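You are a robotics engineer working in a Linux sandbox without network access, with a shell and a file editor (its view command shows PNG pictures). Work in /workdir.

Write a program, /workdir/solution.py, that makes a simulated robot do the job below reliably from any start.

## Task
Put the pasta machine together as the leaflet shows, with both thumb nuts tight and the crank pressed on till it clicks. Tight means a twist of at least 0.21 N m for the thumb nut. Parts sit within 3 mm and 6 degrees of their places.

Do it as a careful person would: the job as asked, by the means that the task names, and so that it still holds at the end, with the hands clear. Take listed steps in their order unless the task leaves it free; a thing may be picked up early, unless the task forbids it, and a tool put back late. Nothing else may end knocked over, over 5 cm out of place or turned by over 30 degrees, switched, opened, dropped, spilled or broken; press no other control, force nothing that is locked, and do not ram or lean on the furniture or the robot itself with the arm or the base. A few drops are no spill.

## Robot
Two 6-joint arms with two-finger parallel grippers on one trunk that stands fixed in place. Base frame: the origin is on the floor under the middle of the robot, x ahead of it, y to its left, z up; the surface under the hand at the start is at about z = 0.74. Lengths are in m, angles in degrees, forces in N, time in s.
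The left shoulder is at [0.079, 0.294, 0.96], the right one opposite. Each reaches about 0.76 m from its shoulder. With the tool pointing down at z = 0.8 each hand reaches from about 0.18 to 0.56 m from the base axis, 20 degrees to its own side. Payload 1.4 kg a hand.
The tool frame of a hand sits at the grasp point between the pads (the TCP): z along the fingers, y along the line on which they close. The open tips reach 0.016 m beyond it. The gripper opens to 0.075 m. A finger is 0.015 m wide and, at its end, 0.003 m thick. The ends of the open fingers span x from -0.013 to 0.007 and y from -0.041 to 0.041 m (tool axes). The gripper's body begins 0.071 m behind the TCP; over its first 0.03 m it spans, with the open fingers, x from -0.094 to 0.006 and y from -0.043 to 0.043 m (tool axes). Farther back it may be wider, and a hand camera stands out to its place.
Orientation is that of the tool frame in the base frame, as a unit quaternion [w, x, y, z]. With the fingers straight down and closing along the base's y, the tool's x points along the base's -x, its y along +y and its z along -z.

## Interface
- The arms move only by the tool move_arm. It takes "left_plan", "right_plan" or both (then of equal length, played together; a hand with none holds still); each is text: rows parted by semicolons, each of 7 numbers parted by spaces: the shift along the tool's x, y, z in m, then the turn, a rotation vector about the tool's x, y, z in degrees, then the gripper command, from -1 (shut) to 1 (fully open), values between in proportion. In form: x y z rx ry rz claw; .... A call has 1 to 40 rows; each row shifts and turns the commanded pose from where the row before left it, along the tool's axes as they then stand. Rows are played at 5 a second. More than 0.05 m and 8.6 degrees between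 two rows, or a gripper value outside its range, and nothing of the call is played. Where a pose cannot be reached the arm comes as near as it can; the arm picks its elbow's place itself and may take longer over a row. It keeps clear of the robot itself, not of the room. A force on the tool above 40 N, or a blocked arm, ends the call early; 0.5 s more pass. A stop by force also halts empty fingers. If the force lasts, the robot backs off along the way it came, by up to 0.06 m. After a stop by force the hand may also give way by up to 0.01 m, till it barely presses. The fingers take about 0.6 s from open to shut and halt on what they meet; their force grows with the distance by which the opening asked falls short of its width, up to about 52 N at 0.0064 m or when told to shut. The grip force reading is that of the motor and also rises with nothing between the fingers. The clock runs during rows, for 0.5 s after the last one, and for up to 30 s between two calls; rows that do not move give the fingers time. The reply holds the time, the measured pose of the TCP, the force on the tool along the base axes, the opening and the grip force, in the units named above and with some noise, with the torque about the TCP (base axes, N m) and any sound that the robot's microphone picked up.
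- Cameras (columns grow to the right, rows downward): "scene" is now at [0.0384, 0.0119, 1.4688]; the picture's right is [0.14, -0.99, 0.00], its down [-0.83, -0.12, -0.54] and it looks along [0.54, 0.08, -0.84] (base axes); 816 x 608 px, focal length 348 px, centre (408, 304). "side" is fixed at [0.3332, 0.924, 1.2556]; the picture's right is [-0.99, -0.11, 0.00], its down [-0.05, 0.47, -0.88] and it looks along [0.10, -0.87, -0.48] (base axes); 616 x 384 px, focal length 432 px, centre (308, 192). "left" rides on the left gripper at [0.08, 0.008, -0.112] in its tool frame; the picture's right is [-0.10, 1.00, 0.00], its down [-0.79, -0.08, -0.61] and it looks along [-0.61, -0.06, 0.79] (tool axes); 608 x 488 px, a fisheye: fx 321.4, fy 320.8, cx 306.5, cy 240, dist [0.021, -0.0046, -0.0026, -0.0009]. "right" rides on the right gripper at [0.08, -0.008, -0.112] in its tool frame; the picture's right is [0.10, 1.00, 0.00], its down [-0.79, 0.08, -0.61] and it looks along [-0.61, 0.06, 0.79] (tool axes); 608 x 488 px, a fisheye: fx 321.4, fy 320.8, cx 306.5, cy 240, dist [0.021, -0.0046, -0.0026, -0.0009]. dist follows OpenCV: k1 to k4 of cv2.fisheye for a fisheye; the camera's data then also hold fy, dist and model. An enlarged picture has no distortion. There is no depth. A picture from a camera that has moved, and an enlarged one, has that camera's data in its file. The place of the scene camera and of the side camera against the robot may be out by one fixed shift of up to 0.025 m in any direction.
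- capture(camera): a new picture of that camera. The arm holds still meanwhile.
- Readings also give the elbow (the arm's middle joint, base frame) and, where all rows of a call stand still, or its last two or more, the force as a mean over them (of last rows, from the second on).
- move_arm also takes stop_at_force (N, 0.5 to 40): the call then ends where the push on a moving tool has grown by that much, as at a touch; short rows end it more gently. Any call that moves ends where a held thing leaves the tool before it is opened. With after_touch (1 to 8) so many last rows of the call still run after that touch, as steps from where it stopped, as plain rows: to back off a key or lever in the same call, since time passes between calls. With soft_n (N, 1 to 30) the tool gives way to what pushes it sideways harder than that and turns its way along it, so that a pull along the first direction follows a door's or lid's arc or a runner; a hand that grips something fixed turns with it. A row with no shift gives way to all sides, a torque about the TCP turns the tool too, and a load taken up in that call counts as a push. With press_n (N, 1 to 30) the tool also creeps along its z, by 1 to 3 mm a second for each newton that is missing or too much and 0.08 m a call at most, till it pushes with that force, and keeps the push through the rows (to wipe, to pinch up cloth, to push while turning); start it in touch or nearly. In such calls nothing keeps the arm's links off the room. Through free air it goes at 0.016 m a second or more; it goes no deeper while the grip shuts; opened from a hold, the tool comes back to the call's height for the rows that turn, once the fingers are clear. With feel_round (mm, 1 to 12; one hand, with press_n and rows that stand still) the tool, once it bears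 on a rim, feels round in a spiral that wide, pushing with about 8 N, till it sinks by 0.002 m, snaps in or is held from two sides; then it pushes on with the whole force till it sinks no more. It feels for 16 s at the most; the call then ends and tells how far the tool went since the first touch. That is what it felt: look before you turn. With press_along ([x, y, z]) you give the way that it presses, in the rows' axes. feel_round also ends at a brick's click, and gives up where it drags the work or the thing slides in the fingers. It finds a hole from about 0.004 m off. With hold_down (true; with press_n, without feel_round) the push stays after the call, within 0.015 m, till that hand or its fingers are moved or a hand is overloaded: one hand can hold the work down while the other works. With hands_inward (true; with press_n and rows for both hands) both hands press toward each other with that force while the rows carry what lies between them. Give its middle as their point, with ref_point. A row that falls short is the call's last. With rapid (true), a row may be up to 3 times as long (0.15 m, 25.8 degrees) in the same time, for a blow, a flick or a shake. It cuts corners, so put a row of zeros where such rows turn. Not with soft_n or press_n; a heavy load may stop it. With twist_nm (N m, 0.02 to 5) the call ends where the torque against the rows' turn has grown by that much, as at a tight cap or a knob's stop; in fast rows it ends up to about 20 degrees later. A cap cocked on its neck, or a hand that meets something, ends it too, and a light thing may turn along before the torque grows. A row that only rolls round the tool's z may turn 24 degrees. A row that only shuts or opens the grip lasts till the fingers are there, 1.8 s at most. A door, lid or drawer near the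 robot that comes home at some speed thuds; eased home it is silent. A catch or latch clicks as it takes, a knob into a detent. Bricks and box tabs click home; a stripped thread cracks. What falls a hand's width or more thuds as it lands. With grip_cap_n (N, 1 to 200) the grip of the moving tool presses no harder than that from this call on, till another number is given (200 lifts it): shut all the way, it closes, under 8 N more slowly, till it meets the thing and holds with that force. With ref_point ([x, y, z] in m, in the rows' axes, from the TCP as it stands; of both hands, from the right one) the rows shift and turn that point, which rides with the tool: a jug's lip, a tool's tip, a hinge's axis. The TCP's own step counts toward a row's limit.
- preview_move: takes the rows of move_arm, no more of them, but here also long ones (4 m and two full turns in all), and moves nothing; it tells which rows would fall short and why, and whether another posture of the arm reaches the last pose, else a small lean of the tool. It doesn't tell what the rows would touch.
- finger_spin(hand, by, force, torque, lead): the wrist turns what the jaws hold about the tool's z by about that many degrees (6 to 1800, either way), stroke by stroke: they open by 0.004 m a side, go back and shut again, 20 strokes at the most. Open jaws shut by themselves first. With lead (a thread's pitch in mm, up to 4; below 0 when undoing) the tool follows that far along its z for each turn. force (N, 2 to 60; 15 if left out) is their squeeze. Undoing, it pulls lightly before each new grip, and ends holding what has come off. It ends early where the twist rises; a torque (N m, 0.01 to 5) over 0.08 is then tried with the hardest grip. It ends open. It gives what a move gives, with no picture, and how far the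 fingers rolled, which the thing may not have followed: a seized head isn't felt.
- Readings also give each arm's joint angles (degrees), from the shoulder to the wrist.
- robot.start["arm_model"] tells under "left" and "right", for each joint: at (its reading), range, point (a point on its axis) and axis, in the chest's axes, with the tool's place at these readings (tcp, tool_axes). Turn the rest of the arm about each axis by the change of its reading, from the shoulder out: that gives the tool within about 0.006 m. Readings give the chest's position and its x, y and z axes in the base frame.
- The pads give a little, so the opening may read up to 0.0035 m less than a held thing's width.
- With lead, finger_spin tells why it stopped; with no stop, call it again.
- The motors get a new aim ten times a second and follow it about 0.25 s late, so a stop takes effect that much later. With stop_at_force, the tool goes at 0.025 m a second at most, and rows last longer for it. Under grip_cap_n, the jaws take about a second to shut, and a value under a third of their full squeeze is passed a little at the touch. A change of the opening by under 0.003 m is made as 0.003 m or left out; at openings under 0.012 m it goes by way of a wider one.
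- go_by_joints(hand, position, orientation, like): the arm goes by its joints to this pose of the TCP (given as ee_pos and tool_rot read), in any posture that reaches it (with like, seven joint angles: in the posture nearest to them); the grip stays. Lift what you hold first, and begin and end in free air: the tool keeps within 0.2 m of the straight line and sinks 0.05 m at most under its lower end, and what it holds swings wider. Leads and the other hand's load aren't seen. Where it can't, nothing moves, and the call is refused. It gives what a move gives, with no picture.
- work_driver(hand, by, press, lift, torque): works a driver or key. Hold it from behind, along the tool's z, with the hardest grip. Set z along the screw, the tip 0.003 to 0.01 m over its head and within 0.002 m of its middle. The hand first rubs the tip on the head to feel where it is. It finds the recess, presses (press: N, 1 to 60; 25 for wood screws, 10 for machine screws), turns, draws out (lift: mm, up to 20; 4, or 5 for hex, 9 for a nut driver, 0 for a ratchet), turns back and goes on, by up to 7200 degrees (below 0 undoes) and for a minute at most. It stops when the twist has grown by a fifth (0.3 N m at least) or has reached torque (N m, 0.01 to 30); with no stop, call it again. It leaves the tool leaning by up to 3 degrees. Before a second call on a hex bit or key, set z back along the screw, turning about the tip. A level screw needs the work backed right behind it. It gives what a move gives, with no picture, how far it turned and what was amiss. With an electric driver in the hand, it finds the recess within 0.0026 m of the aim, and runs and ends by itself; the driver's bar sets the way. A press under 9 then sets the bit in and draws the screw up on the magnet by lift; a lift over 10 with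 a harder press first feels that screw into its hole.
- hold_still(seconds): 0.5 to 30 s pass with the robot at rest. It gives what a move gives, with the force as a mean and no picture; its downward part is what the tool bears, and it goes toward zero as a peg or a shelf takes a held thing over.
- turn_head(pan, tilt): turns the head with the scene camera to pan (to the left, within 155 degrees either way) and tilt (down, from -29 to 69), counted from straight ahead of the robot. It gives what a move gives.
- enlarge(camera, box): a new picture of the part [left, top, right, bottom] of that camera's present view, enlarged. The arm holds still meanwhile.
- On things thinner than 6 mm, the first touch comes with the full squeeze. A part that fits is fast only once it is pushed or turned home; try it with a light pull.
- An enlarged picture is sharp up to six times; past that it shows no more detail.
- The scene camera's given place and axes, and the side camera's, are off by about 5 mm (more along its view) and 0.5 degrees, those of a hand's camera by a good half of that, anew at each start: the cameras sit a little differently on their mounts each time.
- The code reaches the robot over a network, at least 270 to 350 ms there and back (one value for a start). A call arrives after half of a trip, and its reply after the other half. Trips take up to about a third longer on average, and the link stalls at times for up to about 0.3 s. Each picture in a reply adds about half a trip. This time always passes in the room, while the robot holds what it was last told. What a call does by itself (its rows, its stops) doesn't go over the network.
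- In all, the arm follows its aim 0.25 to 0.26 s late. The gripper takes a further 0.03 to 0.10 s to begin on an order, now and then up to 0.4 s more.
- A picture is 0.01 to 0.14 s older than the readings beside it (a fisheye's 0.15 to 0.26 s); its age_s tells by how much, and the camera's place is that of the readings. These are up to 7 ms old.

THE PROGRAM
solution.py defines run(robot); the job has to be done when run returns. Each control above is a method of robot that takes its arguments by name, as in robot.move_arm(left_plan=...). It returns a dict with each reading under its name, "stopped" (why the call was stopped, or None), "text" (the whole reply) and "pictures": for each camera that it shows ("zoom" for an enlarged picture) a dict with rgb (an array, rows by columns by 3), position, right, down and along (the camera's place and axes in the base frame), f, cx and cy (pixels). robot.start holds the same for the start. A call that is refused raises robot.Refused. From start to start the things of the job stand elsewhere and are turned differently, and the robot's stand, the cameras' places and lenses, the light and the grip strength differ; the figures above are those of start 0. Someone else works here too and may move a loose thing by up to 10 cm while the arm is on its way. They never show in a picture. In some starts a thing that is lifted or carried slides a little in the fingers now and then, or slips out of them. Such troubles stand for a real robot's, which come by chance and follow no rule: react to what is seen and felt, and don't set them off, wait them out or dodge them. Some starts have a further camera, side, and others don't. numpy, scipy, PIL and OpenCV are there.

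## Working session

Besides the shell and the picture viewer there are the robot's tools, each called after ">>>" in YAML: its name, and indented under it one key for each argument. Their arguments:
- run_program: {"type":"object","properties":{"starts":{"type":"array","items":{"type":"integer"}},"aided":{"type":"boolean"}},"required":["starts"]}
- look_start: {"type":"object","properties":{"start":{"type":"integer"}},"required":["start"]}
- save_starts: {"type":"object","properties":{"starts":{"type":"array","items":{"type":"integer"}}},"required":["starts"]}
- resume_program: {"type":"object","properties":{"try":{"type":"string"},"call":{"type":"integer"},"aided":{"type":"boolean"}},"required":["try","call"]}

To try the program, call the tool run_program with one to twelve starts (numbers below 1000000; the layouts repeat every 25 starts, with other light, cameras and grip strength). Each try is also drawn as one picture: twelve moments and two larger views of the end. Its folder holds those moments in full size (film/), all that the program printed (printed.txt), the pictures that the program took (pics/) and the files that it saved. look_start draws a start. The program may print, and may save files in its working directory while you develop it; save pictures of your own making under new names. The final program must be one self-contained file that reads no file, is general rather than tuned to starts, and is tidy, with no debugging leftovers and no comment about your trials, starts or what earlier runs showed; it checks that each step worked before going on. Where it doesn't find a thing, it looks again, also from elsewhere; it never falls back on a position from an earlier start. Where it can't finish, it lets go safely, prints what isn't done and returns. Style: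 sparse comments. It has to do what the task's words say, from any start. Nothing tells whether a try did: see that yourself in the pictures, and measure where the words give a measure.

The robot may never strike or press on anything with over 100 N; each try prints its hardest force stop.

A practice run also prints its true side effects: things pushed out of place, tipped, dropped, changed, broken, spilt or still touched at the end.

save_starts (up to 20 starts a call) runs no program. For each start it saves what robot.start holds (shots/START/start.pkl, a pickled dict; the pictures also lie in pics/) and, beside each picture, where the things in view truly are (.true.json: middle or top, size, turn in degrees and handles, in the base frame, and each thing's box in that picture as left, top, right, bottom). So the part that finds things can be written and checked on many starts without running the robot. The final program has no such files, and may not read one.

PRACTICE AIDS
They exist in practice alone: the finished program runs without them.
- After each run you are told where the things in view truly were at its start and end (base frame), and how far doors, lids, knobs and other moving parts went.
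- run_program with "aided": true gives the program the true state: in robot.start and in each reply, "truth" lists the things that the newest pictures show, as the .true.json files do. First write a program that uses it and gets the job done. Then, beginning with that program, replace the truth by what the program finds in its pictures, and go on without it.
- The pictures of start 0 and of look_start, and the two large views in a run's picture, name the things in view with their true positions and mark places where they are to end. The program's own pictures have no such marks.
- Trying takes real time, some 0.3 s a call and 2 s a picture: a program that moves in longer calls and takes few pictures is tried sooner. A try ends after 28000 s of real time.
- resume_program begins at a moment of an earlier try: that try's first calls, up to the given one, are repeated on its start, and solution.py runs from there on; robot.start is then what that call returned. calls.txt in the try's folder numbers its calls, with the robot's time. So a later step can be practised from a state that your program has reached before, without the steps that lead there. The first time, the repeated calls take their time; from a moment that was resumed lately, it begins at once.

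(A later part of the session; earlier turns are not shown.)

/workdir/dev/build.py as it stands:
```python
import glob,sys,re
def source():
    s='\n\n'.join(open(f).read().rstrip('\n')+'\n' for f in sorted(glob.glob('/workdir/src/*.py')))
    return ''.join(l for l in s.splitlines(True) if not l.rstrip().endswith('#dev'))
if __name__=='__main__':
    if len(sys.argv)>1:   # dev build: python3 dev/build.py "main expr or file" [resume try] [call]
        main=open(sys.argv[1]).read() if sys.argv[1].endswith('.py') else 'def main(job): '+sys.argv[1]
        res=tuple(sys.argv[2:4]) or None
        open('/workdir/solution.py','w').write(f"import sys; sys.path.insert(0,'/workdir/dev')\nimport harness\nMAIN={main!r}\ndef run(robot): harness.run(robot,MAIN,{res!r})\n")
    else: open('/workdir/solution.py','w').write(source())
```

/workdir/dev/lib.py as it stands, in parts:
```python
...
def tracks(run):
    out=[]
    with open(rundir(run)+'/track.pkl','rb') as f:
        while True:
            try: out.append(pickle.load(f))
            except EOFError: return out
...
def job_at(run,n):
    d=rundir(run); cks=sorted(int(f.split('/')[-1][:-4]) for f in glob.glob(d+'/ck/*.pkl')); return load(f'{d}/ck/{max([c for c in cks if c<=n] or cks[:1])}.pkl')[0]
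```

View /workdir/tmp/m.png

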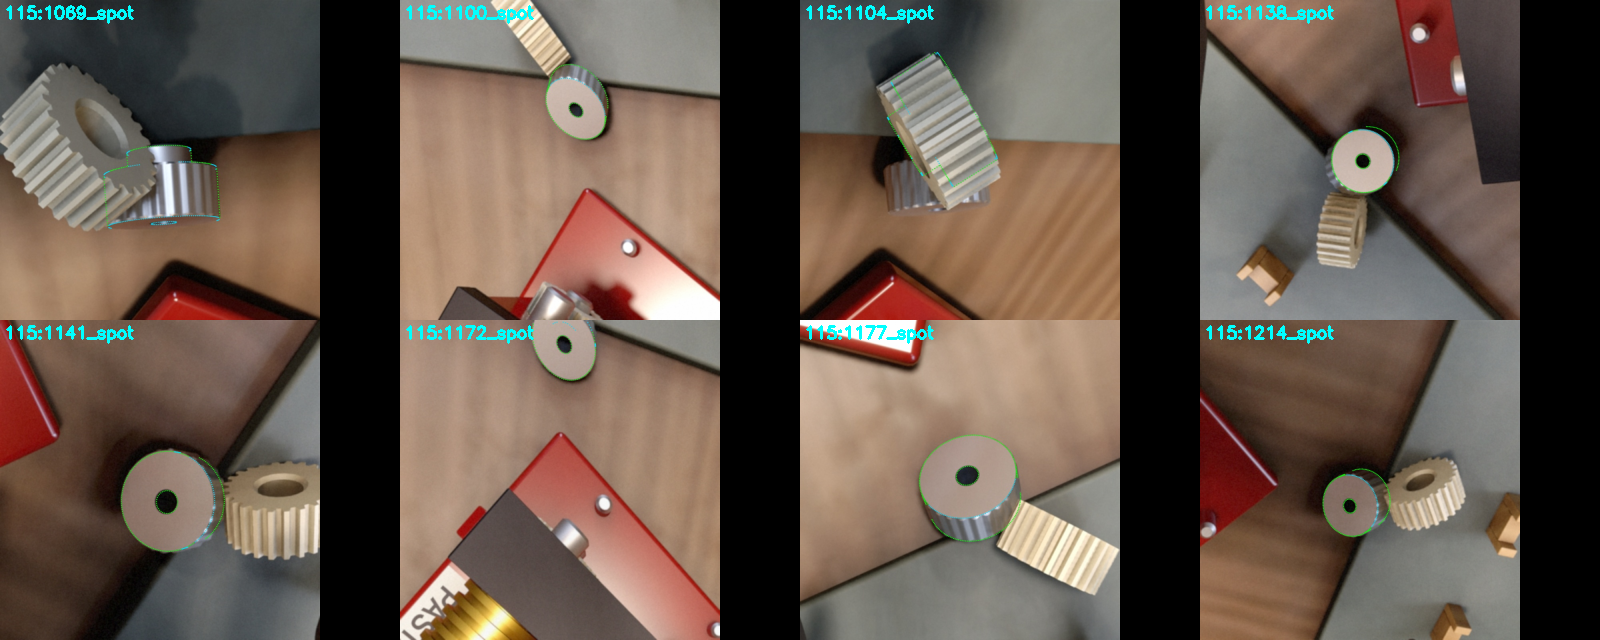

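```bash
cd /workdir; sleep 480; cat tmp/fakeall.txt
```

```text
0 calls 585 simtime 812 cpu 38 fitted 19
1 calls 569 simtime 798 cpu 40 fitted 19
2 calls 576 simtime 800 cpu 45 fitted 19
3 calls 595 simtime 821 cpu 44 fitted 19
4 calls 564 simtime 746 cpu 45 fitted 19
5 calls 612 simtime 850 cpu 48 fitted 19
6 calls 598 simtime 878 cpu 43 fitted 19
Setback: no free way for the right arm.
Setback: the guard is not where it was seen.
7 calls 583 simtime 796 cpu 42 fitted 19
8 calls 561 simtime 768 cpu 37 fitted 19
9 calls 562 simtime 775 cpu 42 fitted 19
10 calls 562 simtime 761 cpu 36 fitted 19
11 calls 587 simtime 808 cpu 41 fitted 19
12 calls 570 simtime 822 cpu 35 fitted 19
13 calls 568 simtime 767 cpu 34 fitted 19
Setback: no room for the right arm.
14 calls 565 simtime 805 cpu 36 fitted 19
15 calls 562 simtime 760 cpu 36 fitted 19
16 calls 602 simtime 828 cpu 50 fitted 19
17 calls 577 simtime 788 cpu 40 fitted 19
18 calls 595 simtime 829 cpu 40 fitted 19
19 calls 648 simtime 952 cpu 54 fitted 19
20 calls 581 simtime 845 cpu 38 fitted 19
```

```bash
cd /workdir; cat tmp/fakeall.txt | tail -12; grep -n -B6 -A3 "SETBACK" tmp/fake7.txt tmp/fake14.txt | cut -c1-170; pgrep -fa fakesim
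```

```text
17 calls 577 simtime 788 cpu 40 fitted 19
18 calls 595 simtime 829 cpu 40 fitted 19
19 calls 648 simtime 952 cpu 54 fitted 19
20 calls 581 simtime 845 cpu 38 fitted 19
21 calls 578 simtime 808 cpu 40 fitted 19
22 calls 554 simtime 777 cpu 40 fitted 19
23 calls 572 simtime 804 cpu 40 fitted 19
24 calls 564 simtime 766 cpu 37 fitted 19

real	9m31.641s
user	18m17.561s
sys	0m7.172s
tmp/fake7.txt-250-464 peck 0 3.00 -> 2.99 [-0.00 0.00 0.00] [0.00 0.00 0.00] [-0.00 -0.00 0.00]
tmp/fake7.txt-251-465 shove -0.006417 [0.00 0.01 0.00]
tmp/fake7.txt-252-466 home? -0.006417 [0.00 0.01 0.00]
tmp/fake7.txt-253-470 way right 4 29.50 1 30.00 30.00 5.00 0
tmp/fake7.txt-254-472 RAKE guard right 45.00 [-0.02 0.02 0.00]
tmp/fake7.txt-255-472 way right 1 30.00 1 29.50 29.50 -18.30 0
tmp/fake7.txt:256:472 SETBACK no free way for the right arm
tmp/fake7.txt-257-472 way right 1 30.00 1 42.07 42.07 6.00 0
tmp/fake7.txt-258-474 RAKE guard right 30.00 [-0.02 0.02 0.00]
tmp/fake7.txt-259-474 way right 1 42.07 1 29.00 29.00 5.00 0
tmp/fake7.txt-260-479 raked None [-0.01 0.01 -3.02] [-21.21 21.21 0.00] [-21.17 21.21 -0.01] [-0.10 -0.20 0.60]
tmp/fake7.txt-261-481 way right 2 28.80 1 30.00 30.00 6.00 0
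tmp/fake7.txt:262:483 SETBACK the guard is not where it was seen
tmp/fake7.txt-263-483 way right 1 30.00 1 42.07 42.07 5.50 0
tmp/fake7.txt-264-485 plan guard [0.65 -0.56 0.76] 31.19 (1 90) True
tmp/fake7.txt-265-485 way right 1 42.07 1 29.77 29.77 5.50 0
--
tmp/fake14.txt-281-525 hover 25.51 [0.00 0.00 -0.00] [0.01 -0.03 0.05 0.01 0.01 0.00]
tmp/fake14.txt-282-527 peck 0 12.50 -> 12.52 [0.00 0.00 0.00] [0.00 -0.00 -0.00] [-0.00 -0.00 0.00]
tmp/fake14.txt-283-528 shove 9.54 [0.00 -0.00 -0.01]
tmp/fake14.txt-284-529 home? 9.54 [0.00 -0.00 -0.01]
tmp/fake14.txt-285-529 lower (13 16 11 16 10 15)
tmp/fake14.txt-286-531 lowered None [-0.04 0.01 -0.02] [0.00 -0.00 0.00] 20.40 [0.00]
tmp/fake14.txt:287:536 SETBACK no room for the right arm
tmp/fake14.txt-288-536 way right 1 29.00 1 42.07 42.07 5.00 0
tmp/fake14.txt-289-538 way right 1 42.07 2 15.91 25.91 3.00 0
tmp/fake14.txt-290-544 way left 1 42.07 2 17.72 27.20 1.18 0
```

```bash
cd /workdir; python3 dev/build.py "job.assemble(); job.retire(); note('UNDONE',[s.label for st in job.open_seats() for s in st])"; cat solution.py; df -h /workdir | tail -1; du -sh runs
```

```text
import sys; sys.path.insert(0,'/workdir/dev')
import harness
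MAIN="def main(job): job.assemble(); job.retire(); note('UNDONE',[s.label for st in job.open_seats() for s in st])"
def run(robot): harness.run(robot,MAIN,None)
/dev/vda        252G   37G   45G  46% /
34G	runs
```

>>> run_program:
  starts: [121,122,124,127,130,134,138,144]

```text
start 121: the program ran to its end; ended at 2562 s after 1011 calls; force stops 0; side effects: none; picture: runs/045_start121/film.png
truly, at the start (base frame, m): pasta machine frame middle [0.436, -0.118, 0.823], turned 80.0 degrees; drive roller middle [0.373, 0.196, 0.769], turned 2.0 degrees; smooth roller middle [0.435, 0.204, 0.769], turned 2.0 degrees; grooved roller middle [0.497, 0.206, 0.769], turned 2.0 degrees; grooved roller middle [0.559, 0.208, 0.769], turned 2.0 degrees; gear middle [0.292, 0.305, 0.764], turned 2.0 degrees; gear middle [0.293, 0.253, 0.764], turned 2.0 degrees; gear middle [0.295, 0.201, 0.764], turned 2.0 degrees; gear middle [0.296, 0.149, 0.764], turned 2.0 degrees; bearing block middle [0.29, -0.518, 0.763], turned -168.0 degrees; bearing block middle [0.329, -0.293, 0.754], turned 49.0 degrees; bearing block middle [0.461, -0.295, 0.754], turned 138.0 degrees; bearing block middle [0.44, -0.506, 0.763], turned 142.0 degrees; keeper bar middle [0.533, -0.369, 0.756], turned 113.0 degrees; keeper bar middle [0.492, -0.448, 0.756], turned -89.0 degrees; feed table middle [0.249, -0.341, 0.754], turned -99.0 degrees
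truly, at the end (base frame, m): pasta machine frame middle [0.349, -0.114, 0.823], turned -123.0 degrees; drive roller middle [0.352, -0.143, 0.82], turned 147.0 degrees; smooth roller middle [0.355, -0.137, 0.851], turned -33.0 degrees; grooved roller middle [0.295, -0.099, 0.82], turned -32.0 degrees; grooved roller middle [0.294, -0.098, 0.851], turned -33.0 degrees; gear middle [0.338, -0.031, 0.82], turned -32.0 degrees; gear middle [0.338, -0.03, 0.85], turned -32.0 degrees; gear middle [0.398, -0.069, 0.85], turned -33.0 degrees; gear middle [0.399, -0.069, 0.82], turned -33.0 degrees; bearing block middle [0.259, -0.153, 0.872], turned -123.0 degrees; bearing block middle [0.33, -0.042, 0.872], turned -123.0 degrees; bearing block middle [0.32, -0.192, 0.872], turned -123.0 degrees; bearing block middle [0.391, -0.081, 0.872], turned 57.0 degrees; keeper bar middle [0.361, -0.061, 0.889], turned 57.0 degrees; keeper bar middle [0.289, -0.173, 0.889], turned -123.0 degrees; feed table middle [0.249, -0.341, 0.754], turned -99.0 degrees
Setback: the nut is not where it was seen.
Setback: no nut was found.
Setback: no nut was found.
Setback: the nut is not where it was seen.
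Setback: no nut was found.

start 122: the program ran to its end; ended at 1182 s after 459 calls; force stops 0; side effects: none; picture: runs/045_start122/film.png
truly, at the start (base frame, m): pasta machine frame middle [0.315, 0.116, 0.823], turned -82.0 degrees; drive roller middle [0.306, 0.451, 0.769], turned 6.0 degrees; smooth roller middle [0.367, 0.464, 0.769], turned 6.0 degrees; grooved roller middle [0.428, 0.471, 0.769], turned 6.0 degrees; grooved roller middle [0.49, 0.477, 0.769], turned 6.0 degrees; gear middle [0.217, 0.554, 0.764], turned 6.0 degrees; gear middle [0.222, 0.502, 0.764], turned 6.0 degrees; gear middle [0.227, 0.451, 0.764], turned 6.0 degrees; gear middle [0.233, 0.399, 0.764], turned 6.0 degrees; bearing block middle [0.248, -0.177, 0.763], turned -153.0 degrees; bearing block middle [0.477, -0.208, 0.763], turned 72.0 degrees; bearing block middle [0.461, -0.034, 0.75], turned 43.0 degrees; bearing block middle [0.297, -0.095, 0.763], turned 10.0 degrees; keeper bar middle [0.516, -0.064, 0.756], turned -163.0 degrees; keeper bar middle [0.464, -0.168, 0.756], turned -92.0 degrees; feed table middle [0.344, -0.131, 0.763], turned -92.0 degrees
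truly, at the end (base frame, m): pasta machine frame middle [0.315, 0.116, 0.823], turned -82.0 degrees; drive roller middle [0.306, 0.451, 0.769], turned 6.0 degrees; smooth roller middle [0.367, 0.464, 0.769], turned 6.0 degrees; grooved roller middle [0.428, 0.471, 0.769], turned 6.0 degrees; grooved roller middle [0.49, 0.477, 0.769], turned 6.0 degrees; gear middle [0.217, 0.554, 0.764], turned 6.0 degrees; gear middle [0.222, 0.502, 0.764], turned 6.0 degrees; gear middle [0.227, 0.451, 0.764], turned 6.0 degrees; gear middle [0.233, 0.399, 0.764], turned 6.0 degrees; bearing block middle [0.248, -0.177, 0.763], turned -153.0 degrees; bearing block middle [0.477, -0.208, 0.763], turned 72.0 degrees; bearing block middle [0.461, -0.034, 0.75], turned 43.0 degrees; bearing block middle [0.297, -0.095, 0.763], turned 10.0 degrees; keeper bar middle [0.516, -0.064, 0.756], turned -163.0 degrees; keeper bar middle [0.464, -0.168, 0.756], turned -92.0 degrees; feed table middle [0.344, -0.131, 0.763], turned -92.0 degrees
Setback: the left arm was stopped: left hand out of reach, approached as far as the arm can.
Setback: the left arm was stopped: left hand out of reach, approached as far as the arm can.
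Setback: the left arm was stopped: left hand out of reach, approached as far as the arm can.
Setback: the left arm was stopped: left hand out of reach, approached as far as the arm can.
Setback: the left arm was stopped: left hand out of reach, approached as far as the arm can.
Setback: the left arm was stopped: left hand out of reach, approached as far as the arm can.
Setback: the left arm was stopped: left hand out of reach, approached as far as the arm can.
Setback: the left arm was stopped: left hand out of reach, approached as far as the arm can.
Setback: the left arm was stopped: left hand out of reach, approached as far as the arm can.
Setback: the left arm was stopped: left hand out of reach, approached as far as the arm can.
Setback: the left arm was stopped: left hand out of reach, approached as far as the arm can.
Setback: the left arm was stopped: left hand out of reach, approached as far as the arm can.
Setback: the left arm was stopped: left hand out of reach, approached as far as the arm can.

start 124: the program ran to its end; ended at 1986 s after 1049 calls; force stops 0; side effects: none; picture: runs/045_start124/film.png
truly, at the start (base frame, m): pasta machine frame middle [0.49, 0.081, 0.823], turned -86.0 degrees; drive roller middle [0.466, 0.392, 0.769], turned 0.0 degrees; smooth roller middle [0.528, 0.398, 0.769], turned 0.0 degrees; grooved roller middle [0.59, 0.398, 0.769], turned 0.0 degrees; grooved roller middle [0.652, 0.397, 0.769], turned 0.0 degrees; gear middle [0.388, 0.504, 0.764], turned 0.0 degrees; gear middle [0.388, 0.452, 0.764], turned 0.0 degrees; gear middle [0.388, 0.4, 0.764], turned 0.0 degrees; gear middle [0.387, 0.348, 0.764], turned 0.0 degrees; bearing block middle [0.451, -0.18, 0.763], turned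 111.0 degrees; bearing block middle [0.512, -0.174, 0.763], turned 45.0 degrees; bearing block middle [0.416, -0.231, 0.763], turned 55.0 degrees; bearing block middle [0.341, -0.187, 0.763], turned 109.0 degrees; keeper bar middle [0.603, -0.145, 0.756], turned -90.0 degrees; keeper bar middle [0.59, -0.089, 0.747], turned 91.0 degrees; feed table middle [0.601, -0.218, 0.755], turned -18.0 degrees
truly, at the end (base frame, m): pasta machine frame middle [0.444, 0.054, 0.823], turned -101.0 degrees; drive roller middle [0.457, 0.03, 0.82], turned 169.0 degrees; smooth roller middle [0.458, 0.036, 0.851], turned -11.0 degrees; grooved roller middle [0.388, 0.05, 0.82], turned -11.0 degrees; grooved roller middle [0.387, 0.049, 0.851], turned 169.0 degrees; gear middle [0.474, 0.115, 0.85], turned -11.0 degrees; gear middle [0.403, 0.128, 0.85], turned -11.0 degrees; gear middle [0.474, 0.115, 0.82], turned 169.0 degrees; gear middle [0.404, 0.127, 0.82], turned -11.0 degrees; bearing block middle [0.471, 0.101, 0.872], turned 79.0 degrees; bearing block middle [0.446, -0.028, 0.872], turned 79.0 degrees; bearing block middle [0.375, -0.015, 0.872], turned 79.0 degrees; bearing block middle [0.401, 0.115, 0.872], turned 79.0 degrees; keeper bar middle [0.437, 0.108, 0.889], turned -101.0 degrees; keeper bar middle [0.411, -0.021, 0.889], turned 79.0 degrees; feed table middle [0.517, 0.025, 0.829], turned 79.0 degrees
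Setback: no way to fit the guard.
Setback: the guard lies otherwise than planned for.
Setback: the guard lies otherwise than planned for.
Setback: the crank lies otherwise than planned for.

start 127: the program ran to its end; ended at 1851 s after 967 calls; force stops 0; side effects: none; picture: runs/045_start127/film.png
truly, at the start (base frame, m): pasta machine frame middle [0.457, 0.236, 0.823], turned 33.0 degrees; drive roller middle [0.436, 0.531, 0.769], turned 2.0 degrees; smooth roller middle [0.498, 0.54, 0.769], turned 2.0 degrees; grooved roller middle [0.56, 0.542, 0.769], turned 2.0 degrees; grooved roller middle [0.622, 0.544, 0.769], turned 2.0 degrees; gear middle [0.354, 0.64, 0.764], turned 2.0 degrees; gear middle [0.356, 0.588, 0.764], turned 2.0 degrees; gear middle [0.358, 0.536, 0.764], turned 2.0 degrees; gear middle [0.36, 0.484, 0.764], turned 2.0 degrees; bearing block middle [0.295, 0.052, 0.754], turned 42.0 degrees; bearing block middle [0.37, -0.063, 0.763], turned -47.0 degrees; bearing block middle [0.311, -0.002, 0.763], turned -162.0 degrees; bearing block middle [0.309, -0.133, 0.763], turned 160.0 degrees; keeper bar middle [0.559, -0.009, 0.756], turned -92.0 degrees; keeper bar middle [0.61, -0.095, 0.756], turned -60.0 degrees; feed table middle [0.438, -0.059, 0.763], turned -92.0 degrees
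truly, at the end (base frame, m): pasta machine frame middle [0.403, 0.184, 0.823], turned -97.0 degrees; drive roller middle [0.418, 0.161, 0.82], turned 173.0 degrees; smooth roller middle [0.418, 0.167, 0.851], turned -7.0 degrees; grooved roller middle [0.347, 0.175, 0.82], turned -7.0 degrees; grooved roller middle [0.347, 0.175, 0.851], turned -7.0 degrees; gear middle [0.428, 0.246, 0.82], turned 173.0 degrees; gear middle [0.357, 0.254, 0.85], turned -7.0 degrees; gear middle [0.428, 0.246, 0.85], turned -7.0 degrees; gear middle [0.357, 0.254, 0.82], turned -7.0 degrees; bearing block middle [0.41, 0.101, 0.872], turned 83.0 degrees; bearing block middle [0.339, 0.11, 0.872], turned -97.0 degrees; bearing block middle [0.355, 0.241, 0.872], turned 82.0 degrees; bearing block middle [0.426, 0.232, 0.872], turned -97.0 degrees; keeper bar middle [0.392, 0.237, 0.889], turned -97.0 degrees; keeper bar middle [0.374, 0.105, 0.889], turned -97.0 degrees; feed table middle [0.478, 0.16, 0.829], turned -97.0 degrees
Setback: the gear is not where it was seen.

start 130: the program ran to its end; ended at 1779 s after 993 calls; force stops 0; side effects: none; picture: runs/045_start130/film.png
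truly, at the start (base frame, m): pasta machine frame middle [0.516, 0.063, 0.823], turned -150.0 degrees; drive roller middle [0.464, 0.396, 0.769], turned 8.0 degrees; smooth roller middle [0.524, 0.411, 0.769], turned 8.0 degrees; grooved roller middle [0.585, 0.42, 0.769], turned 8.0 degrees; grooved roller middle [0.647, 0.429, 0.769], turned 8.0 degrees; gear middle [0.37, 0.495, 0.764], turned 8.0 degrees; gear middle [0.378, 0.443, 0.764], turned 8.0 degrees; gear middle [0.385, 0.392, 0.764], turned 8.0 degrees; gear middle [0.393, 0.34, 0.764], turned 8.0 degrees; bearing block middle [0.371, -0.164, 0.763], turned 80.0 degrees; bearing block middle [0.404, -0.085, 0.75], turned 101.0 degrees; bearing block middle [0.623, -0.113, 0.75], turned 85.0 degrees; bearing block middle [0.445, -0.243, 0.763], turned -48.0 degrees; keeper bar middle [0.635, -0.177, 0.756], turned -95.0 degrees; keeper bar middle [0.629, -0.244, 0.756], turned -95.0 degrees; feed table middle [0.511, -0.201, 0.763], turned -95.0 degrees
truly, at the end (base frame, m): pasta machine frame middle [0.438, 0.062, 0.823], turned -97.0 degrees; drive roller middle [0.453, 0.039, 0.82], turned 173.0 degrees; smooth roller middle [0.453, 0.045, 0.851], turned -7.0 degrees; grooved roller middle [0.382, 0.053, 0.82], turned -7.0 degrees; grooved roller middle [0.382, 0.054, 0.851], turned 173.0 degrees; gear middle [0.462, 0.125, 0.85], turned -7.0 degrees; gear middle [0.392, 0.132, 0.82], turned -7.0 degrees; gear middle [0.463, 0.125, 0.82], turned 173.0 degrees; gear middle [0.391, 0.132, 0.85], turned -7.0 degrees; bearing block middle [0.39, 0.119, 0.872], turned 83.0 degrees; bearing block middle [0.374, -0.012, 0.872], turned 83.0 degrees; bearing block middle [0.445, -0.02, 0.872],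 turned -97.0 degrees; bearing block middle [0.461, 0.111, 0.872], turned -97.0 degrees; keeper bar middle [0.41, -0.016, 0.889], turned -97.0 degrees; keeper bar middle [0.425, 0.115, 0.889], turned -97.0 degrees; feed table middle [0.513, 0.038, 0.829], turned -97.0 degrees

start 134: the program ran to its end; ended at 1866 s after 1006 calls; force stops 0; side effects: none; picture: runs/045_start134/film.png
truly, at the start (base frame, m): pasta machine frame middle [0.43, 0.231, 0.823], turned -64.0 degrees; drive roller middle [0.407, 0.553, 0.769], turned 8.0 degrees; smooth roller middle [0.467, 0.569, 0.769], turned 8.0 degrees; grooved roller middle [0.529, 0.578, 0.769], turned 8.0 degrees; grooved roller middle [0.59, 0.586, 0.769], turned 8.0 degrees; gear middle [0.314, 0.653, 0.764], turned 8.0 degrees; gear middle [0.321, 0.601, 0.764], turned 8.0 degrees; gear middle [0.329, 0.55, 0.764], turned 8.0 degrees; gear middle [0.336, 0.498, 0.764], turned 8.0 degrees; bearing block middle [0.385, 0.03, 0.763], turned 23.0 degrees; bearing block middle [0.33, 0.0, 0.763], turned 5.0 degrees; bearing block middle [0.561, 0.062, 0.75], turned -106.0 degrees; bearing block middle [0.392, -0.073, 0.763], turned 69.0 degrees; keeper bar middle [0.579, -0.012, 0.756], turned -93.0 degrees; keeper bar middle [0.628, -0.061, 0.756], turned 95.0 degrees; feed table middle [0.465, 0.001, 0.76], turned 75.0 degrees
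truly, at the end (base frame, m): pasta machine frame middle [0.404, 0.23, 0.823], turned -89.0 degrees; drive roller middle [0.422, 0.209, 0.82], turned 1.0 degrees; smooth roller middle [0.422, 0.216, 0.851], turned -178.0 degrees; grooved roller middle [0.349, 0.213, 0.82], turned 1.0 degrees; grooved roller middle [0.35, 0.213, 0.851], turned 1.0 degrees; gear middle [0.42, 0.296, 0.82], turned 1.0 degrees; gear middle [0.348, 0.292, 0.85], turned 1.0 degrees; gear middle [0.419, 0.295, 0.85], turned 1.0 degrees; gear middle [0.347, 0.292, 0.82], turned 1.0 degrees; bearing block middle [0.42, 0.281, 0.872], turned -89.0 degrees; bearing block middle [0.351, 0.148, 0.872], turned -89.0 degrees; bearing block middle [0.348, 0.279, 0.872], turned 92.0 degrees; bearing block middle [0.423, 0.149, 0.872], turned 91.0 degrees; keeper bar middle [0.385, 0.28, 0.889], turned -89.0 degrees; keeper bar middle [0.387, 0.149, 0.889], turned 91.0 degrees; feed table middle [0.482, 0.217, 0.829], turned 92.0 degrees
Setback: the block lies otherwise than planned for.
Setback: the nut lies otherwise than planned for.
Setback: the guard was not gripped.
Setback: the crank lies otherwise than planned for.
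Setback: the crank lies otherwise than planned for.

start 138: the program ran to its end; ended at 2063 s after 1045 calls; force stops 0; side effects: none; picture: runs/045_start138/film.png
truly, at the start (base frame, m): pasta machine frame middle [0.336, -0.005, 0.823], turned 24.0 degrees; drive roller middle [0.327, 0.349, 0.769], turned 3.0 degrees; smooth roller middle [0.389, 0.358, 0.769], turned 3.0 degrees; grooved roller middle [0.451, 0.361, 0.769], turned 3.0 degrees; grooved roller middle [0.513, 0.364, 0.769], turned 3.0 degrees; gear middle [0.245, 0.457, 0.764], turned 3.0 degrees; gear middle [0.247, 0.405, 0.764], turned 3.0 degrees; gear middle [0.249, 0.353, 0.764], turned 3.0 degrees; gear middle [0.252, 0.301, 0.764], turned 3.0 degrees; bearing block middle [0.413, -0.376, 0.763], turned 115.0 degrees; bearing block middle [0.171, -0.336, 0.75], turned 175.0 degrees; bearing block middle [0.239, -0.293, 0.763], turned -91.0 degrees; bearing block middle [0.321, -0.308, 0.763], turned -36.0 degrees; keeper bar middle [0.5, -0.167, 0.753], turned -90.0 degrees; keeper bar middle [0.471, -0.299, 0.756], turned 72.0 degrees; feed table middle [0.325, -0.22, 0.763], turned -126.0 degrees
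truly, at the end (base frame, m): pasta machine frame middle [0.344, 0.013, 0.823], turned -99.0 degrees; drive roller middle [0.358, -0.01, 0.82], turned 171.0 degrees; smooth roller middle [0.359, -0.004, 0.851], turned -9.0 degrees; grooved roller middle [0.287, 0.006, 0.82], turned 171.0 degrees; grooved roller middle [0.288, 0.006, 0.851], turned -9.0 degrees; gear middle [0.37, 0.075, 0.82], turned 171.0 degrees; gear middle [0.299, 0.084, 0.85], turned -9.0 degrees; gear middle [0.371, 0.075, 0.85], turned -9.0 degrees; gear middle [0.299, 0.084, 0.82], turned 171.0 degrees; bearing block middle [0.297, 0.071, 0.872], turned 82.0 degrees; bearing block middle [0.368, 0.061, 0.872], turned 81.0 degrees; bearing block middle [0.349, -0.07, 0.872], turned -98.0 degrees; bearing block middle [0.278, -0.059, 0.872], turned 82.0 degrees; keeper bar middle [0.313, -0.064, 0.889], turned -98.0 degrees; keeper bar middle [0.333, 0.066, 0.889], turned 82.0 degrees; feed table middle [0.418, -0.013, 0.829], turned -99.0 degrees
Setback: no free way for the right arm.
Setback: the block lies otherwise than planned for.
Setback: the block lies otherwise than planned for.
Setback: no free way for the right arm.
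Setback: the right arm was stopped: stopped in row 5 (right hand): the arm was blocked (arm near the robot's body); the commanded pose is now the measured one.
Setback: the block lies otherwise than planned for.
Setback: no free way for the right arm.
Setback: the block lies otherwise than planned for.
Setback: no free way for the right arm.
Setback: the crank lies otherwise than planned for.

start 144: the program ran to its end; ended at 5170 s after 1829 calls; force stops 0; side effects: none; picture: runs/045_start144/film.png
truly, at the start (base frame, m): pasta machine frame middle [0.558, 0.144, 0.823], turned 174.0 degrees; drive roller middle [0.511, 0.435, 0.769], turned 2.0 degrees; smooth roller middle [0.573, 0.444, 0.769], turned 2.0 degrees; grooved roller middle [0.635, 0.446, 0.769], turned 2.0 degrees; grooved roller middle [0.696, 0.448, 0.769], turned 2.0 degrees; gear middle [0.429, 0.543, 0.764], turned 2.0 degrees; gear middle [0.431, 0.491, 0.764], turned 2.0 degrees; gear middle [0.433, 0.439, 0.764], turned 2.0 degrees; gear middle [0.435, 0.387, 0.764], turned 2.0 degrees; bearing block middle [0.438, -0.193, 0.763], turned -39.0 degrees; bearing block middle [0.456, -0.044, 0.754], turned 147.0 degrees; bearing block middle [0.52, -0.098, 0.763], turned -21.0 degrees; bearing block middle [0.472, -0.292, 0.763], turned 11.0 degrees; keeper bar middle [0.702, -0.077, 0.754], turned -149.0 degrees; keeper bar middle [0.679, -0.195, 0.756], turned -90.0 degrees; feed table middle [0.551, -0.192, 0.762], turned 154.0 degrees
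truly, at the end (base frame, m): pasta machine frame middle [0.5, 0.108, 0.823], turned 80.0 degrees; drive roller middle [0.486, 0.131, 0.82], turned -10.0 degrees; smooth roller middle [0.485, 0.125, 0.851], turned 171.0 degrees; grooved roller middle [0.556, 0.115, 0.82], turned -10.0 degrees; grooved roller middle [0.557, 0.114, 0.851], turned 170.0 degrees; gear middle [0.544, 0.036, 0.85], turned -10.0 degrees; gear middle [0.472, 0.047, 0.85], turned 171.0 degrees; gear middle [0.543, 0.036, 0.82], turned -10.0 degrees; gear middle [0.472, 0.046, 0.82], turned -10.0 degrees; bearing block middle [0.546, 0.049, 0.872], turned -98.0 degrees; bearing block middle [0.567, 0.178, 0.872], turned 81.0 degrees; bearing block middle [0.496, 0.191, 0.872], turned -100.0 degrees; bearing block middle [0.475, 0.06, 0.872], turned 80.0 degrees; keeper bar middle [0.511, 0.054, 0.889], turned -99.0 degrees; keeper bar middle [0.532, 0.185, 0.881], turned 18.0 degrees; feed table middle [0.426, 0.136, 0.829], turned -100.0 degrees
Setback: out of the left arm's reach.
Setback: the gear side keeper is not in its seat.
Setback: the keeper lies otherwise than planned for.
Setback: the keeper is not where it was seen.
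Setback: the frame is not where it was.
Setback: the keeper is not where it was seen.
Setback: the keeper is not where it was seen.
Setback: no way to fit the crank side keeper.
Setback: the keeper is not where it was seen.
Setback: the crank side keeper does not go in.
Setback: the gear side nut is not tight.
Setback: no way to fit the crank.
Setback: no way to fit the crank.
Setback: the left arm was stopped: stopped in row 1 (left hand): the held thing left the tool; the commanded pose is now the measured one.
Setback: the crank has slipped out of the hand.
Setback: no room for the left arm.
```

```bash
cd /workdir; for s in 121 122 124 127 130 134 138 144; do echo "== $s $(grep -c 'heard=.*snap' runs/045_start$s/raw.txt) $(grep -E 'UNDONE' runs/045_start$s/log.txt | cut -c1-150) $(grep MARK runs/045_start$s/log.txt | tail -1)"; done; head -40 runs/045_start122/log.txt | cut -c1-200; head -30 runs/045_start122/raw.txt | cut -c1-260
```

```text
== 121 0 1011 UNDONE (gear side nut feed table guard crank) 1011 MARK end t=2562 real=4621 cpu=862
== 122 0 459 UNDONE (lower front roller lower back roller lower front gear lower back gear upper front roller upper back roller upper front gear upper back gea 459 MARK end t=1182 real=1949 cpu=583
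== 124 1 1049 UNDONE () 1049 MARK end t=1986 real=3730 cpu=309
== 127 1 967 UNDONE () 967 MARK end t=1851 real=3482 cpu=350
== 130 1 993 UNDONE () 993 MARK end t=1779 real=3323 cpu=225
== 134 1 1006 UNDONE () 1006 MARK end t=1866 real=3566 cpu=287
== 138 1 1045 UNDONE () 1045 MARK end t=2062 real=3659 cpu=379
== 144 1 1829 UNDONE () 1829 MARK end t=5170 real=9328 cpu=3026
0 way left 1 42.07 1 42.07 42.07 14.07 0
1 way right 1 42.07 1 42.07 42.07 14.07 0
3 way left 1 42.07 1 42.07 42.07 14.07 0
4 way right 1 42.07 1 42.07 42.07 14.07 0
18 SURVEY [308.46 126.52] -82.65 guar0.51 groo0.35 groo0.31 feed0.84 keep0.71 keep0.59 driv0.49 smoo0.31 bloc0.77 bloc0.74 bloc0.73 bloc0.68 gear0.39 gear0.34 gear0.30 gear0.23 cran0.32 nut0.49 nut0.4
18 way left 1 42.07 1 30.00 30.00 2.00 0
21 SEE cal 0.63 (0.02073 2.40)
21 way left 1 30.00 1 30.00 30.00 2.00 0
24 SEE cal 0.66 (0.01024 0.96)
24 way left 1 30.00 1 29.50 29.50 1.50 0
27 SEE cal 0.50 (0.001772 0.74)
27 way left 1 29.50 1 29.00 29.00 1.00 0
30 SEE cal 0.58 (0.004109 0.62)
30 way left 1 29.00 1 29.50 29.50 1.00 0
33 SEE cal 0.60 (0.001303 0.28)
33 way left 1 29.50 1 29.50 29.50 1.50 0
36 SEE cal 0.61 (0.0009789 0.26)
36 way left 1 29.50 1 30.00 30.00 1.50 1
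38 SETBACK the left arm was stopped: left hand out of reach, approached as far as the arm can
38 way left 1 30.00 1 42.07 42.07 1.00 0
52 SURVEY [308.46 126.52] -82.65 guar0.56 groo0.41 groo0.37 feed0.92 keep0.79 keep0.67 driv0.53 smoo0.37 bloc0.86 bloc0.85 bloc0.76 bloc0.75 gear0.47 gear0.41 gear0.38 gear0.31 cran0.40 nut0.58 nut0.4
52 way left 1 42.07 1 30.00 30.00 2.00 0
55 SEE cal 0.63 (0.02049 2.29)
55 way left 1 30.00 1 30.00 30.00 2.00 0
58 SEE cal 0.66 (0.00941 0.87)
58 way left 1 30.00 1 29.50 29.50 1.50 0
61 SEE cal 0.50 (0.001858 0.80)
61 way left 1 29.50 1 29.00 29.00 1.00 0
64 SEE cal 0.58 (0.004657 0.67)
64 way left 1 29.00 1 29.50 29.50 1.00 0
67 SEE cal 0.60 (0.001521 0.30)
67 way left 1 29.50 1 29.50 29.50 1.50 0
70 SEE cal 0.61 (0.001279 0.40)
70 way left 1 29.50 1 30.00 30.00 1.50 1
72 SETBACK the left arm was stopped: left hand out of reach, approached as far as the arm can
72 way left 1 30.00 1 42.07 42.07 1.41 0
86 SURVEY [308.47 126.52] -82.65 guar0.56 groo0.41 groo0.37 feed0.92 keep0.79 keep0.68 driv0.53 smoo0.38 bloc0.86 bloc0.85 bloc0.76 bloc0.75 gear0.48 gear0.41 gear0.39 gear0.30 cran0.40 nut0.58 nut0.5
86 way left 1 42.07 1 30.00 30.00 2.00 0
89 SEE cal 0.63 (0.02119 2.26)
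89 way left 1 30.00 1 30.00 30.00 2.00 0
1 move_arm {'left_plan': 14} | time=8.1 left joints allow a turn about the tool's z of=[120.0, -120.0]
2 move_arm {'right_plan': 18} | time=12.6 right joints allow a turn about the tool's z of=[120.0, -120.0]
3 capture {'camera': 1} | taken=
4 move_arm {'left_plan': 2} | time=15.9 left joints allow a turn about the tool's z of=[120.0, -120.0]
5 move_arm {'right_plan': 2} | time=17.2 right joints allow a turn about the tool's z of=[120.0, -120.0]
6 capture {'camera': 1} | taken=
7 enlarge {'camera': 1, 'box': [0, 91, 197, 239]} | 4.11 times; it has an f, cx and cy of its own=
8 enlarge {'camera': 1, 'box': [0, 237, 197, 385]} | 4.11 times; it has an f, cx and cy of its own=
9 enlarge {'camera': 1, 'box': [0, 383, 197, 532]} | 4.08 times; it has an f, cx and cy of its own=
10 enlarge {'camera': 1, 'box': [195, 91, 393, 239]} | 4.11 times; it has an f, cx and cy of its own=
11 enlarge {'camera': 1, 'box': [195, 237, 393, 385]} | 4.11 times; it has an f, cx and cy of its own=
12 enlarge {'camera': 1, 'box': [195, 383, 393, 532]} | 4.08 times; it has an f, cx and cy of its own=
13 enlarge {'camera': 1, 'box': [391, 91, 589, 239]} | 4.11 times; it has an f, cx and cy of its own=
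14 enlarge {'camera': 1, 'box': [391, 237, 589, 385]} | 4.11 times; it has an f, cx and cy of its own=
15 enlarge {'camera': 1, 'box': [391, 383, 589, 532]} | 4.08 times; it has an f, cx and cy of its own=
16 enlarge {'camera': 1, 'box': [587, 91, 786, 239]} | 4.10 times; it has an f, cx and cy of its own=
17 enlarge {'camera': 1, 'box': [587, 237, 786, 385]} | 4.10 times; it has an f, cx and cy of its own=
18 enlarge {'camera': 1, 'box': [587, 383, 786, 532]} | 4.08 times; it has an f, cx and cy of its own=
19 move_arm {'left_plan': 24} | time=61.1 left joints allow a turn about the tool's z of=[50.0, -190.0]
20 hold_still {'seconds': 0.5} | time=62.5 left_mean force=[-0.78, 0.86, -0.44] right_mean force=[-0.12, -0.67, 0.24]
21 enlarge {'camera': 1, 'box': [64, 0, 444, 267]} | 1.05 times; it has an f, cx and cy of its own=
22 move_arm {'left_plan': 20} | time=68.4 left joints allow a turn about the tool's z of=[200.0, -40.0]
23 hold_still {'seconds': 0.5} | time=69.8 left_mean force=[0.84, -0.1, 0.41] right_mean force=[0.19, -0.38, 0.12]
24 enlarge {'camera': 1, 'box': [102, 0, 482, 293]} | 1.11 times; it has an f, cx and cy of its own=
25 move_arm {'left_plan': 10} | time=73.7 left joints allow a turn about the tool's z of=[210.0, -40.0]
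26 hold_still {'seconds': 0.5} | time=75.0 left_mean force=[0.05, -0.91, 0.28] right_mean force=[-0.05, -0.53, 0.06]
27 enlarge {'camera': 1, 'box': [125, 0, 462, 243]} | 1.30 times; it has an f, cx and cy of its own=
28 move_arm {'left_plan': 14} | time=79.7 left joints allow a turn about the tool's z of=[190.0, -70.0]
29 hold_still {'seconds': 0.5} | time=81.1 left_mean force=[0.42, -0.04, 0.89] right_mean force=[-0.08, -0.39, 0.03]
30 enlarge {'camera': 1, 'box': [212, 0, 542, 256]} | 1.22 times; it has an f, cx and cy of its own=
```

```bash
cd /workdir; sed -n 36,40p runs/045_start122/raw.txt | cut -c1-600; cat src/30_kin.py; cat > /tmp/a.py <<'E'
from lib import *
T=[t for t in tracks('045_start122') if 33<=t['n']<=40]
for t in T: print(t['n'],t['name'],t['cmd'].round(1),t['read'].round(1),t['pose'][:3,3])
job=job_at('045_start122',38); a=job.arms[0]; print(a.low,a.high)
E
./py /tmp/a.py; grep -h "out of reach" runs/04[0-5]*/raw.txt | cut -c1-330 | awk '{$1="";print}' | sort | uniq -c | sort -rn | head -20
```

```text
36 enlarge {'camera': 1, 'box': [47, 0, 393, 256]} | 1.09 times; it has an f, cx and cy of its own=
37 move_arm {'left_plan': 18} | time=96.7 left hand out of reach, approached as far as the arm can=row 16 (row 16: the arm would meet the robot's body; short by 0.009 m and 8.0 degrees) left joints allow a turn about the tool's z of=[0.0, -240.0]
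38 move_arm {'left_plan': 1} | time=97.8 left joints allow a turn about the tool's z of=[0.0, -240.0]
39 move_arm {'left_plan': 33} | time=105.5 left joints allow a turn about the tool's z of=[120.0, -120.0]
40 capture {'camera': 1} | taken=
# ---------------------------------------------------------------- arm geometry

def spin(k, angles):
    """Rotations about axis k, one for each angle (degrees), as poses."""
    c, s = np.cos(np.radians(angles)), np.sin(np.radians(angles))
    i, j = (k + 1) % 3, (k + 2) % 3
    M = np.zeros(np.shape(angles) + (4, 4))
    M[..., k, k] = M[..., 3, 3] = 1
    M[..., i, i], M[..., j, j], M[..., j, i], M[..., i, j] = c, c, s, -s
    return M


class Linkage:
    """Six joints in degrees: swing, shoulder, elbow, wrist pitch, wrist yaw and roll."""

    SHOULDER, UPPER, FORE, WRIST, TCP = 0.02, 0.264, (0.245, 0.06), 0.074, (0.044, 0, 0.1663)
    AXES = (2, 1, 1, 1, 2, 0)
    LISTED = [0, 1, 3, 4, 5, 6]
    STIFFNESS = np.radians([80, 80, 80, 10, 10, 10])

    def __init__(self, start, name):
        model, side = start["arm_model"][name], 1 if name == "right" else -1
        self.base = np.r_[model["point"][0][:2], model["point"][1][2]] + np.round(start["chest position"], 3)
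        self.signs, self.zeros = np.array([side, 1, 1, 1, -side, side]), np.array([0, 0, 90, 0, 90, 0])
        self.low, self.high = np.sort([self.from_listed(ends) for ends in np.array(model["range"]).T], axis=0)
        self.links = [shift(self.base), shift(self.SHOULDER, 0, 0), shift(0, 0, self.UPPER),
                      shift(self.FORE[0], 0, self.FORE[1]), shift(self.WRIST, 0, 0), np.eye(4)]
        self.tool = turn(Y, 90) @ shift(self.TCP)

    def from_listed(self, angles):
        return (np.asarray(angles)[self.LISTED] - self.zeros) * self.signs

    def chain(self, q):
        frames = [np.eye(4)]
        for i, (link, k) in enumerate(zip(self.links, self.AXES)):
            frames.append(frames[-1] @ link @ spin(k, q[..., i]))
        return frames[1:]

    def forward(self, q):
        return self.chain(q)[-1] @ self.tool

    def deflection(self, q, force, point):
        """How far the joints' commands must lead for the hand to exert a force at a point (tool axes)."""
        frames = self.chain(q)
        place = (frames[-1] @ self.tool @ np.r_[point, 1])[..., :3]
        torques = [(M[..., :3, k] * np.cross(place - M[..., :3, 3], force)).sum(-1) for M, k in zip(frames, self.AXES)]
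        return np.stack(torques, -1) / self.STIFFNESS

    def inverse(self, T):
        """Joint angles for tool poses, and how many degrees they keep from the joints' ends."""
        wrist = T[..., :3, 3] - T[..., :3, :3] @ self.TCP - self.base
        swung = np.degrees(np.arctan2(wrist[..., 1], wrist[..., 0]))
        R = spin(2, -swung)[..., :3, :3] @ T[..., :3, :3]
        y, z = R[..., 1], R[..., 2]
        pitch = np.arctan2(-z[..., 2], z[..., 0])
        out = np.hypot(wrist[..., 0], wrist[..., 1]) - self.SHOULDER - self.WRIST * np.cos(pitch)
        up = wrist[..., 2] + self.WRIST * np.sin(pitch)
        span, fore = np.hypot(out, up), np.hypot(*self.FORE)
        cosine = (self.UPPER ** 2 + span ** 2 - fore ** 2) / (2 * self.UPPER * span)
        shoulder = np.arctan2(out, up) - np.arccos(np.clip(cosine, -1, 1))
        slope = (np.arctan2(self.UPPER * np.cos(shoulder) - up, out - self.UPPER * np.sin(shoulder))
                 + np.arctan2(self.FORE[1], self.FORE[0]))
        top = np.stack([np.sin(pitch), 0 * pitch, np.cos(pitch)], -1)
        roll = np.arctan2((y * top).sum(-1), (y * np.cross(top, z)).sum(-1))
        angles = [shoulder, slope - shoulder, pitch - slope, np.arcsin(np.clip(z[..., 1], -1, 1)), roll]
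        q = wrap(np.stack([swung, *np.degrees(angles)], -1))
        return q, np.where(cosine < 1, self.margin(q), -90)

    def margin(self, q):
        stretch = (q[..., 2] + 66) / 2
        return np.minimum(np.minimum(q - self.low, self.high - q).min(-1), stretch)
34 left [ -3.   -5.5  23.9  58.1 -37.9  78. ] [ -3.   -6.   24.6  58.  -37.7  78.2] [0.3392 0.2272 0.9715]
37 left [-89.4 -33.2  55.6  69.9  45.5  90.2] [-81.3 -35.   52.7  72.4  38.2  89.9] [0.2102 0.2137 0.9822]
38 left [-81.3 -34.7  52.3  72.3  38.2  89.6] [-81.3 -35.   52.8  72.4  38.2  89.9] [0.2101 0.2137 0.9822]
39 left [95.5  0.5 11.4 76.1 -0.1 -0.5] [94.2 -0.1 11.  76.   0.1 -0.8] [0.0394 0.5503 0.994 ]
[-173.  -88.  -88.  -88.  -88. -118.] [148. 118.  85.  88.  88. 118.]
      1  move_arm {'right_plan': 21} | time=2040.3 right hand out of reach, approached as far as the arm can=row 20 (row 20: the arm would meet the robot's body; short by 0.003 m and 4.0 degrees) right joints allow a turn about the tool's z of=[0.0, -80.0]
      1  move_arm {'right_plan': 1, 'grip_cap_n': 200} | time=1473.2 left_mean force=[-0.05, 0.32, -0.24] right_mean force=[0.25, 0.58, -0.16] right hand out of reach, approached as far as the arm can=row 1 (row 1: the arm can't take that pose from this posture; short by 0.0 m and 4.0 degrees) right joints allow a turn about the tool
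      1  move_arm {'left_plan': 35} | time=1055.8 left hand out of reach, approached as far as the arm can=row 35 (row 35: the arm would meet the robot's body; short by 0.009 m and 3.0 degrees) left joints allow a turn about the tool's z of=[20.0, 0.0]
      1  move_arm {'left_plan': 18} | time=995.7 left hand out of reach, approached as far as the arm can=row 15 (row 15: the arm would meet the robot's body; short by 0.004 m and 4.0 degrees) left joints allow a turn about the tool's z of=[0.0, -240.0]
      1  move_arm {'left_plan': 18} | time=96.7 left hand out of reach, approached as far as the arm can=row 16 (row 16: the arm would meet the robot's body; short by 0.009 m and 8.0 degrees) left joints allow a turn about the tool's z of=[0.0, -240.0]
      1  move_arm {'left_plan': 18} | time=723.0 left hand out of reach, approached as far as the arm can=row 15 (row 15: the arm would meet the robot's body; short by 0.006 m and 6.0 degrees) left joints allow a turn about the tool's z of=[0.0, -240.0]
      1  move_arm {'left_plan': 18} | time=634.7 left hand out of reach, approached as far as the arm can=row 15 (row 15: the arm would meet the robot's body; short by 0.007 m and 8.0 degrees) left joints allow a turn about the tool's z of=[0.0, -240.0]
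      1  move_arm {'left_plan': 18} | time=617.1 left hand out of reach, approached as far as the arm can=row 18 (row 18: the arm would meet the robot's body; short by 0.009 m and 3.0 degrees) left joints allow a turn about the tool's z of=[110.0, -100.0] stops so far=1
      1  move_arm {'left_plan': 18} | time=546.4 left hand out of reach, approached as far as the arm can=row 15 (row 15: the arm would meet the robot's body; short by 0.003 m and 3.0 degrees) left joints allow a turn about the tool's z of=[0.0, -240.0]
      1  move_arm {'left_plan': 18} | time=365.7 left hand out of reach, approached as far as the arm can=row 15 (row 15: the arm would meet the robot's body; short by 0.008 m and 8.0 degrees) left joints allow a turn about the tool's z of=[0.0, -240.0]
      1  move_arm {'left_plan': 18} | time=185.1 left hand out of reach, approached as far as the arm can=row 15 (row 15: the arm would meet the robot's body; short by 0.007 m and 7.0 degrees) left joints allow a turn about the tool's z of=[0.0, -240.0]
      1  move_arm {'left_plan': 18} | time=1173.0 left hand out of reach, approached as far as the arm can=row 16 (row 16: the arm would meet the robot's body; short by 0.009 m and 8.0 degrees) left joints allow a turn about the tool's z of=[0.0, -240.0]
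      1  move_arm {'left_plan': 18} | time=1084.1 left hand out of reach, approached as far as the arm can=row 15 (row 15: the arm would meet the robot's body; short by 0.007 m and 7.0 degrees) left joints allow a turn about the tool's z of=[0.0, -240.0]
      1  move_arm {'left_plan': 14} | time=907.3 left hand out of reach, approached as far as the arm can=row 2 (row 2: the arm would meet the robot's body; short by 0.006 m and 4.0 degrees) left joints allow a turn about the tool's z of=[0.0, -240.0]
      1  move_arm {'left_plan': 14} | time=815.1 left hand out of reach, approached as far as the arm can=row 1 (row 1: the arm would meet the robot's body; short by 0.008 m and 4.0 degrees) left joints allow a turn about the tool's z of=[20.0, -240.0]
      1  move_arm {'left_plan': 14} | time=457.5 left hand out of reach, approached as far as the arm can=row 2 (row 2: the arm would meet the robot's body; short by 0.013 m and 8.0 degrees) left joints allow a turn about the tool's z of=[0.0, -240.0]
      1  move_arm {'left_plan': 14} | time=276.6 left hand out of reach, approached as far as the arm can=row 1 (row 1: the arm would meet the robot's body; short by 0.008 m and 4.0 degrees) left joints allow a turn about the tool's z of=[20.0, -240.0]
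```

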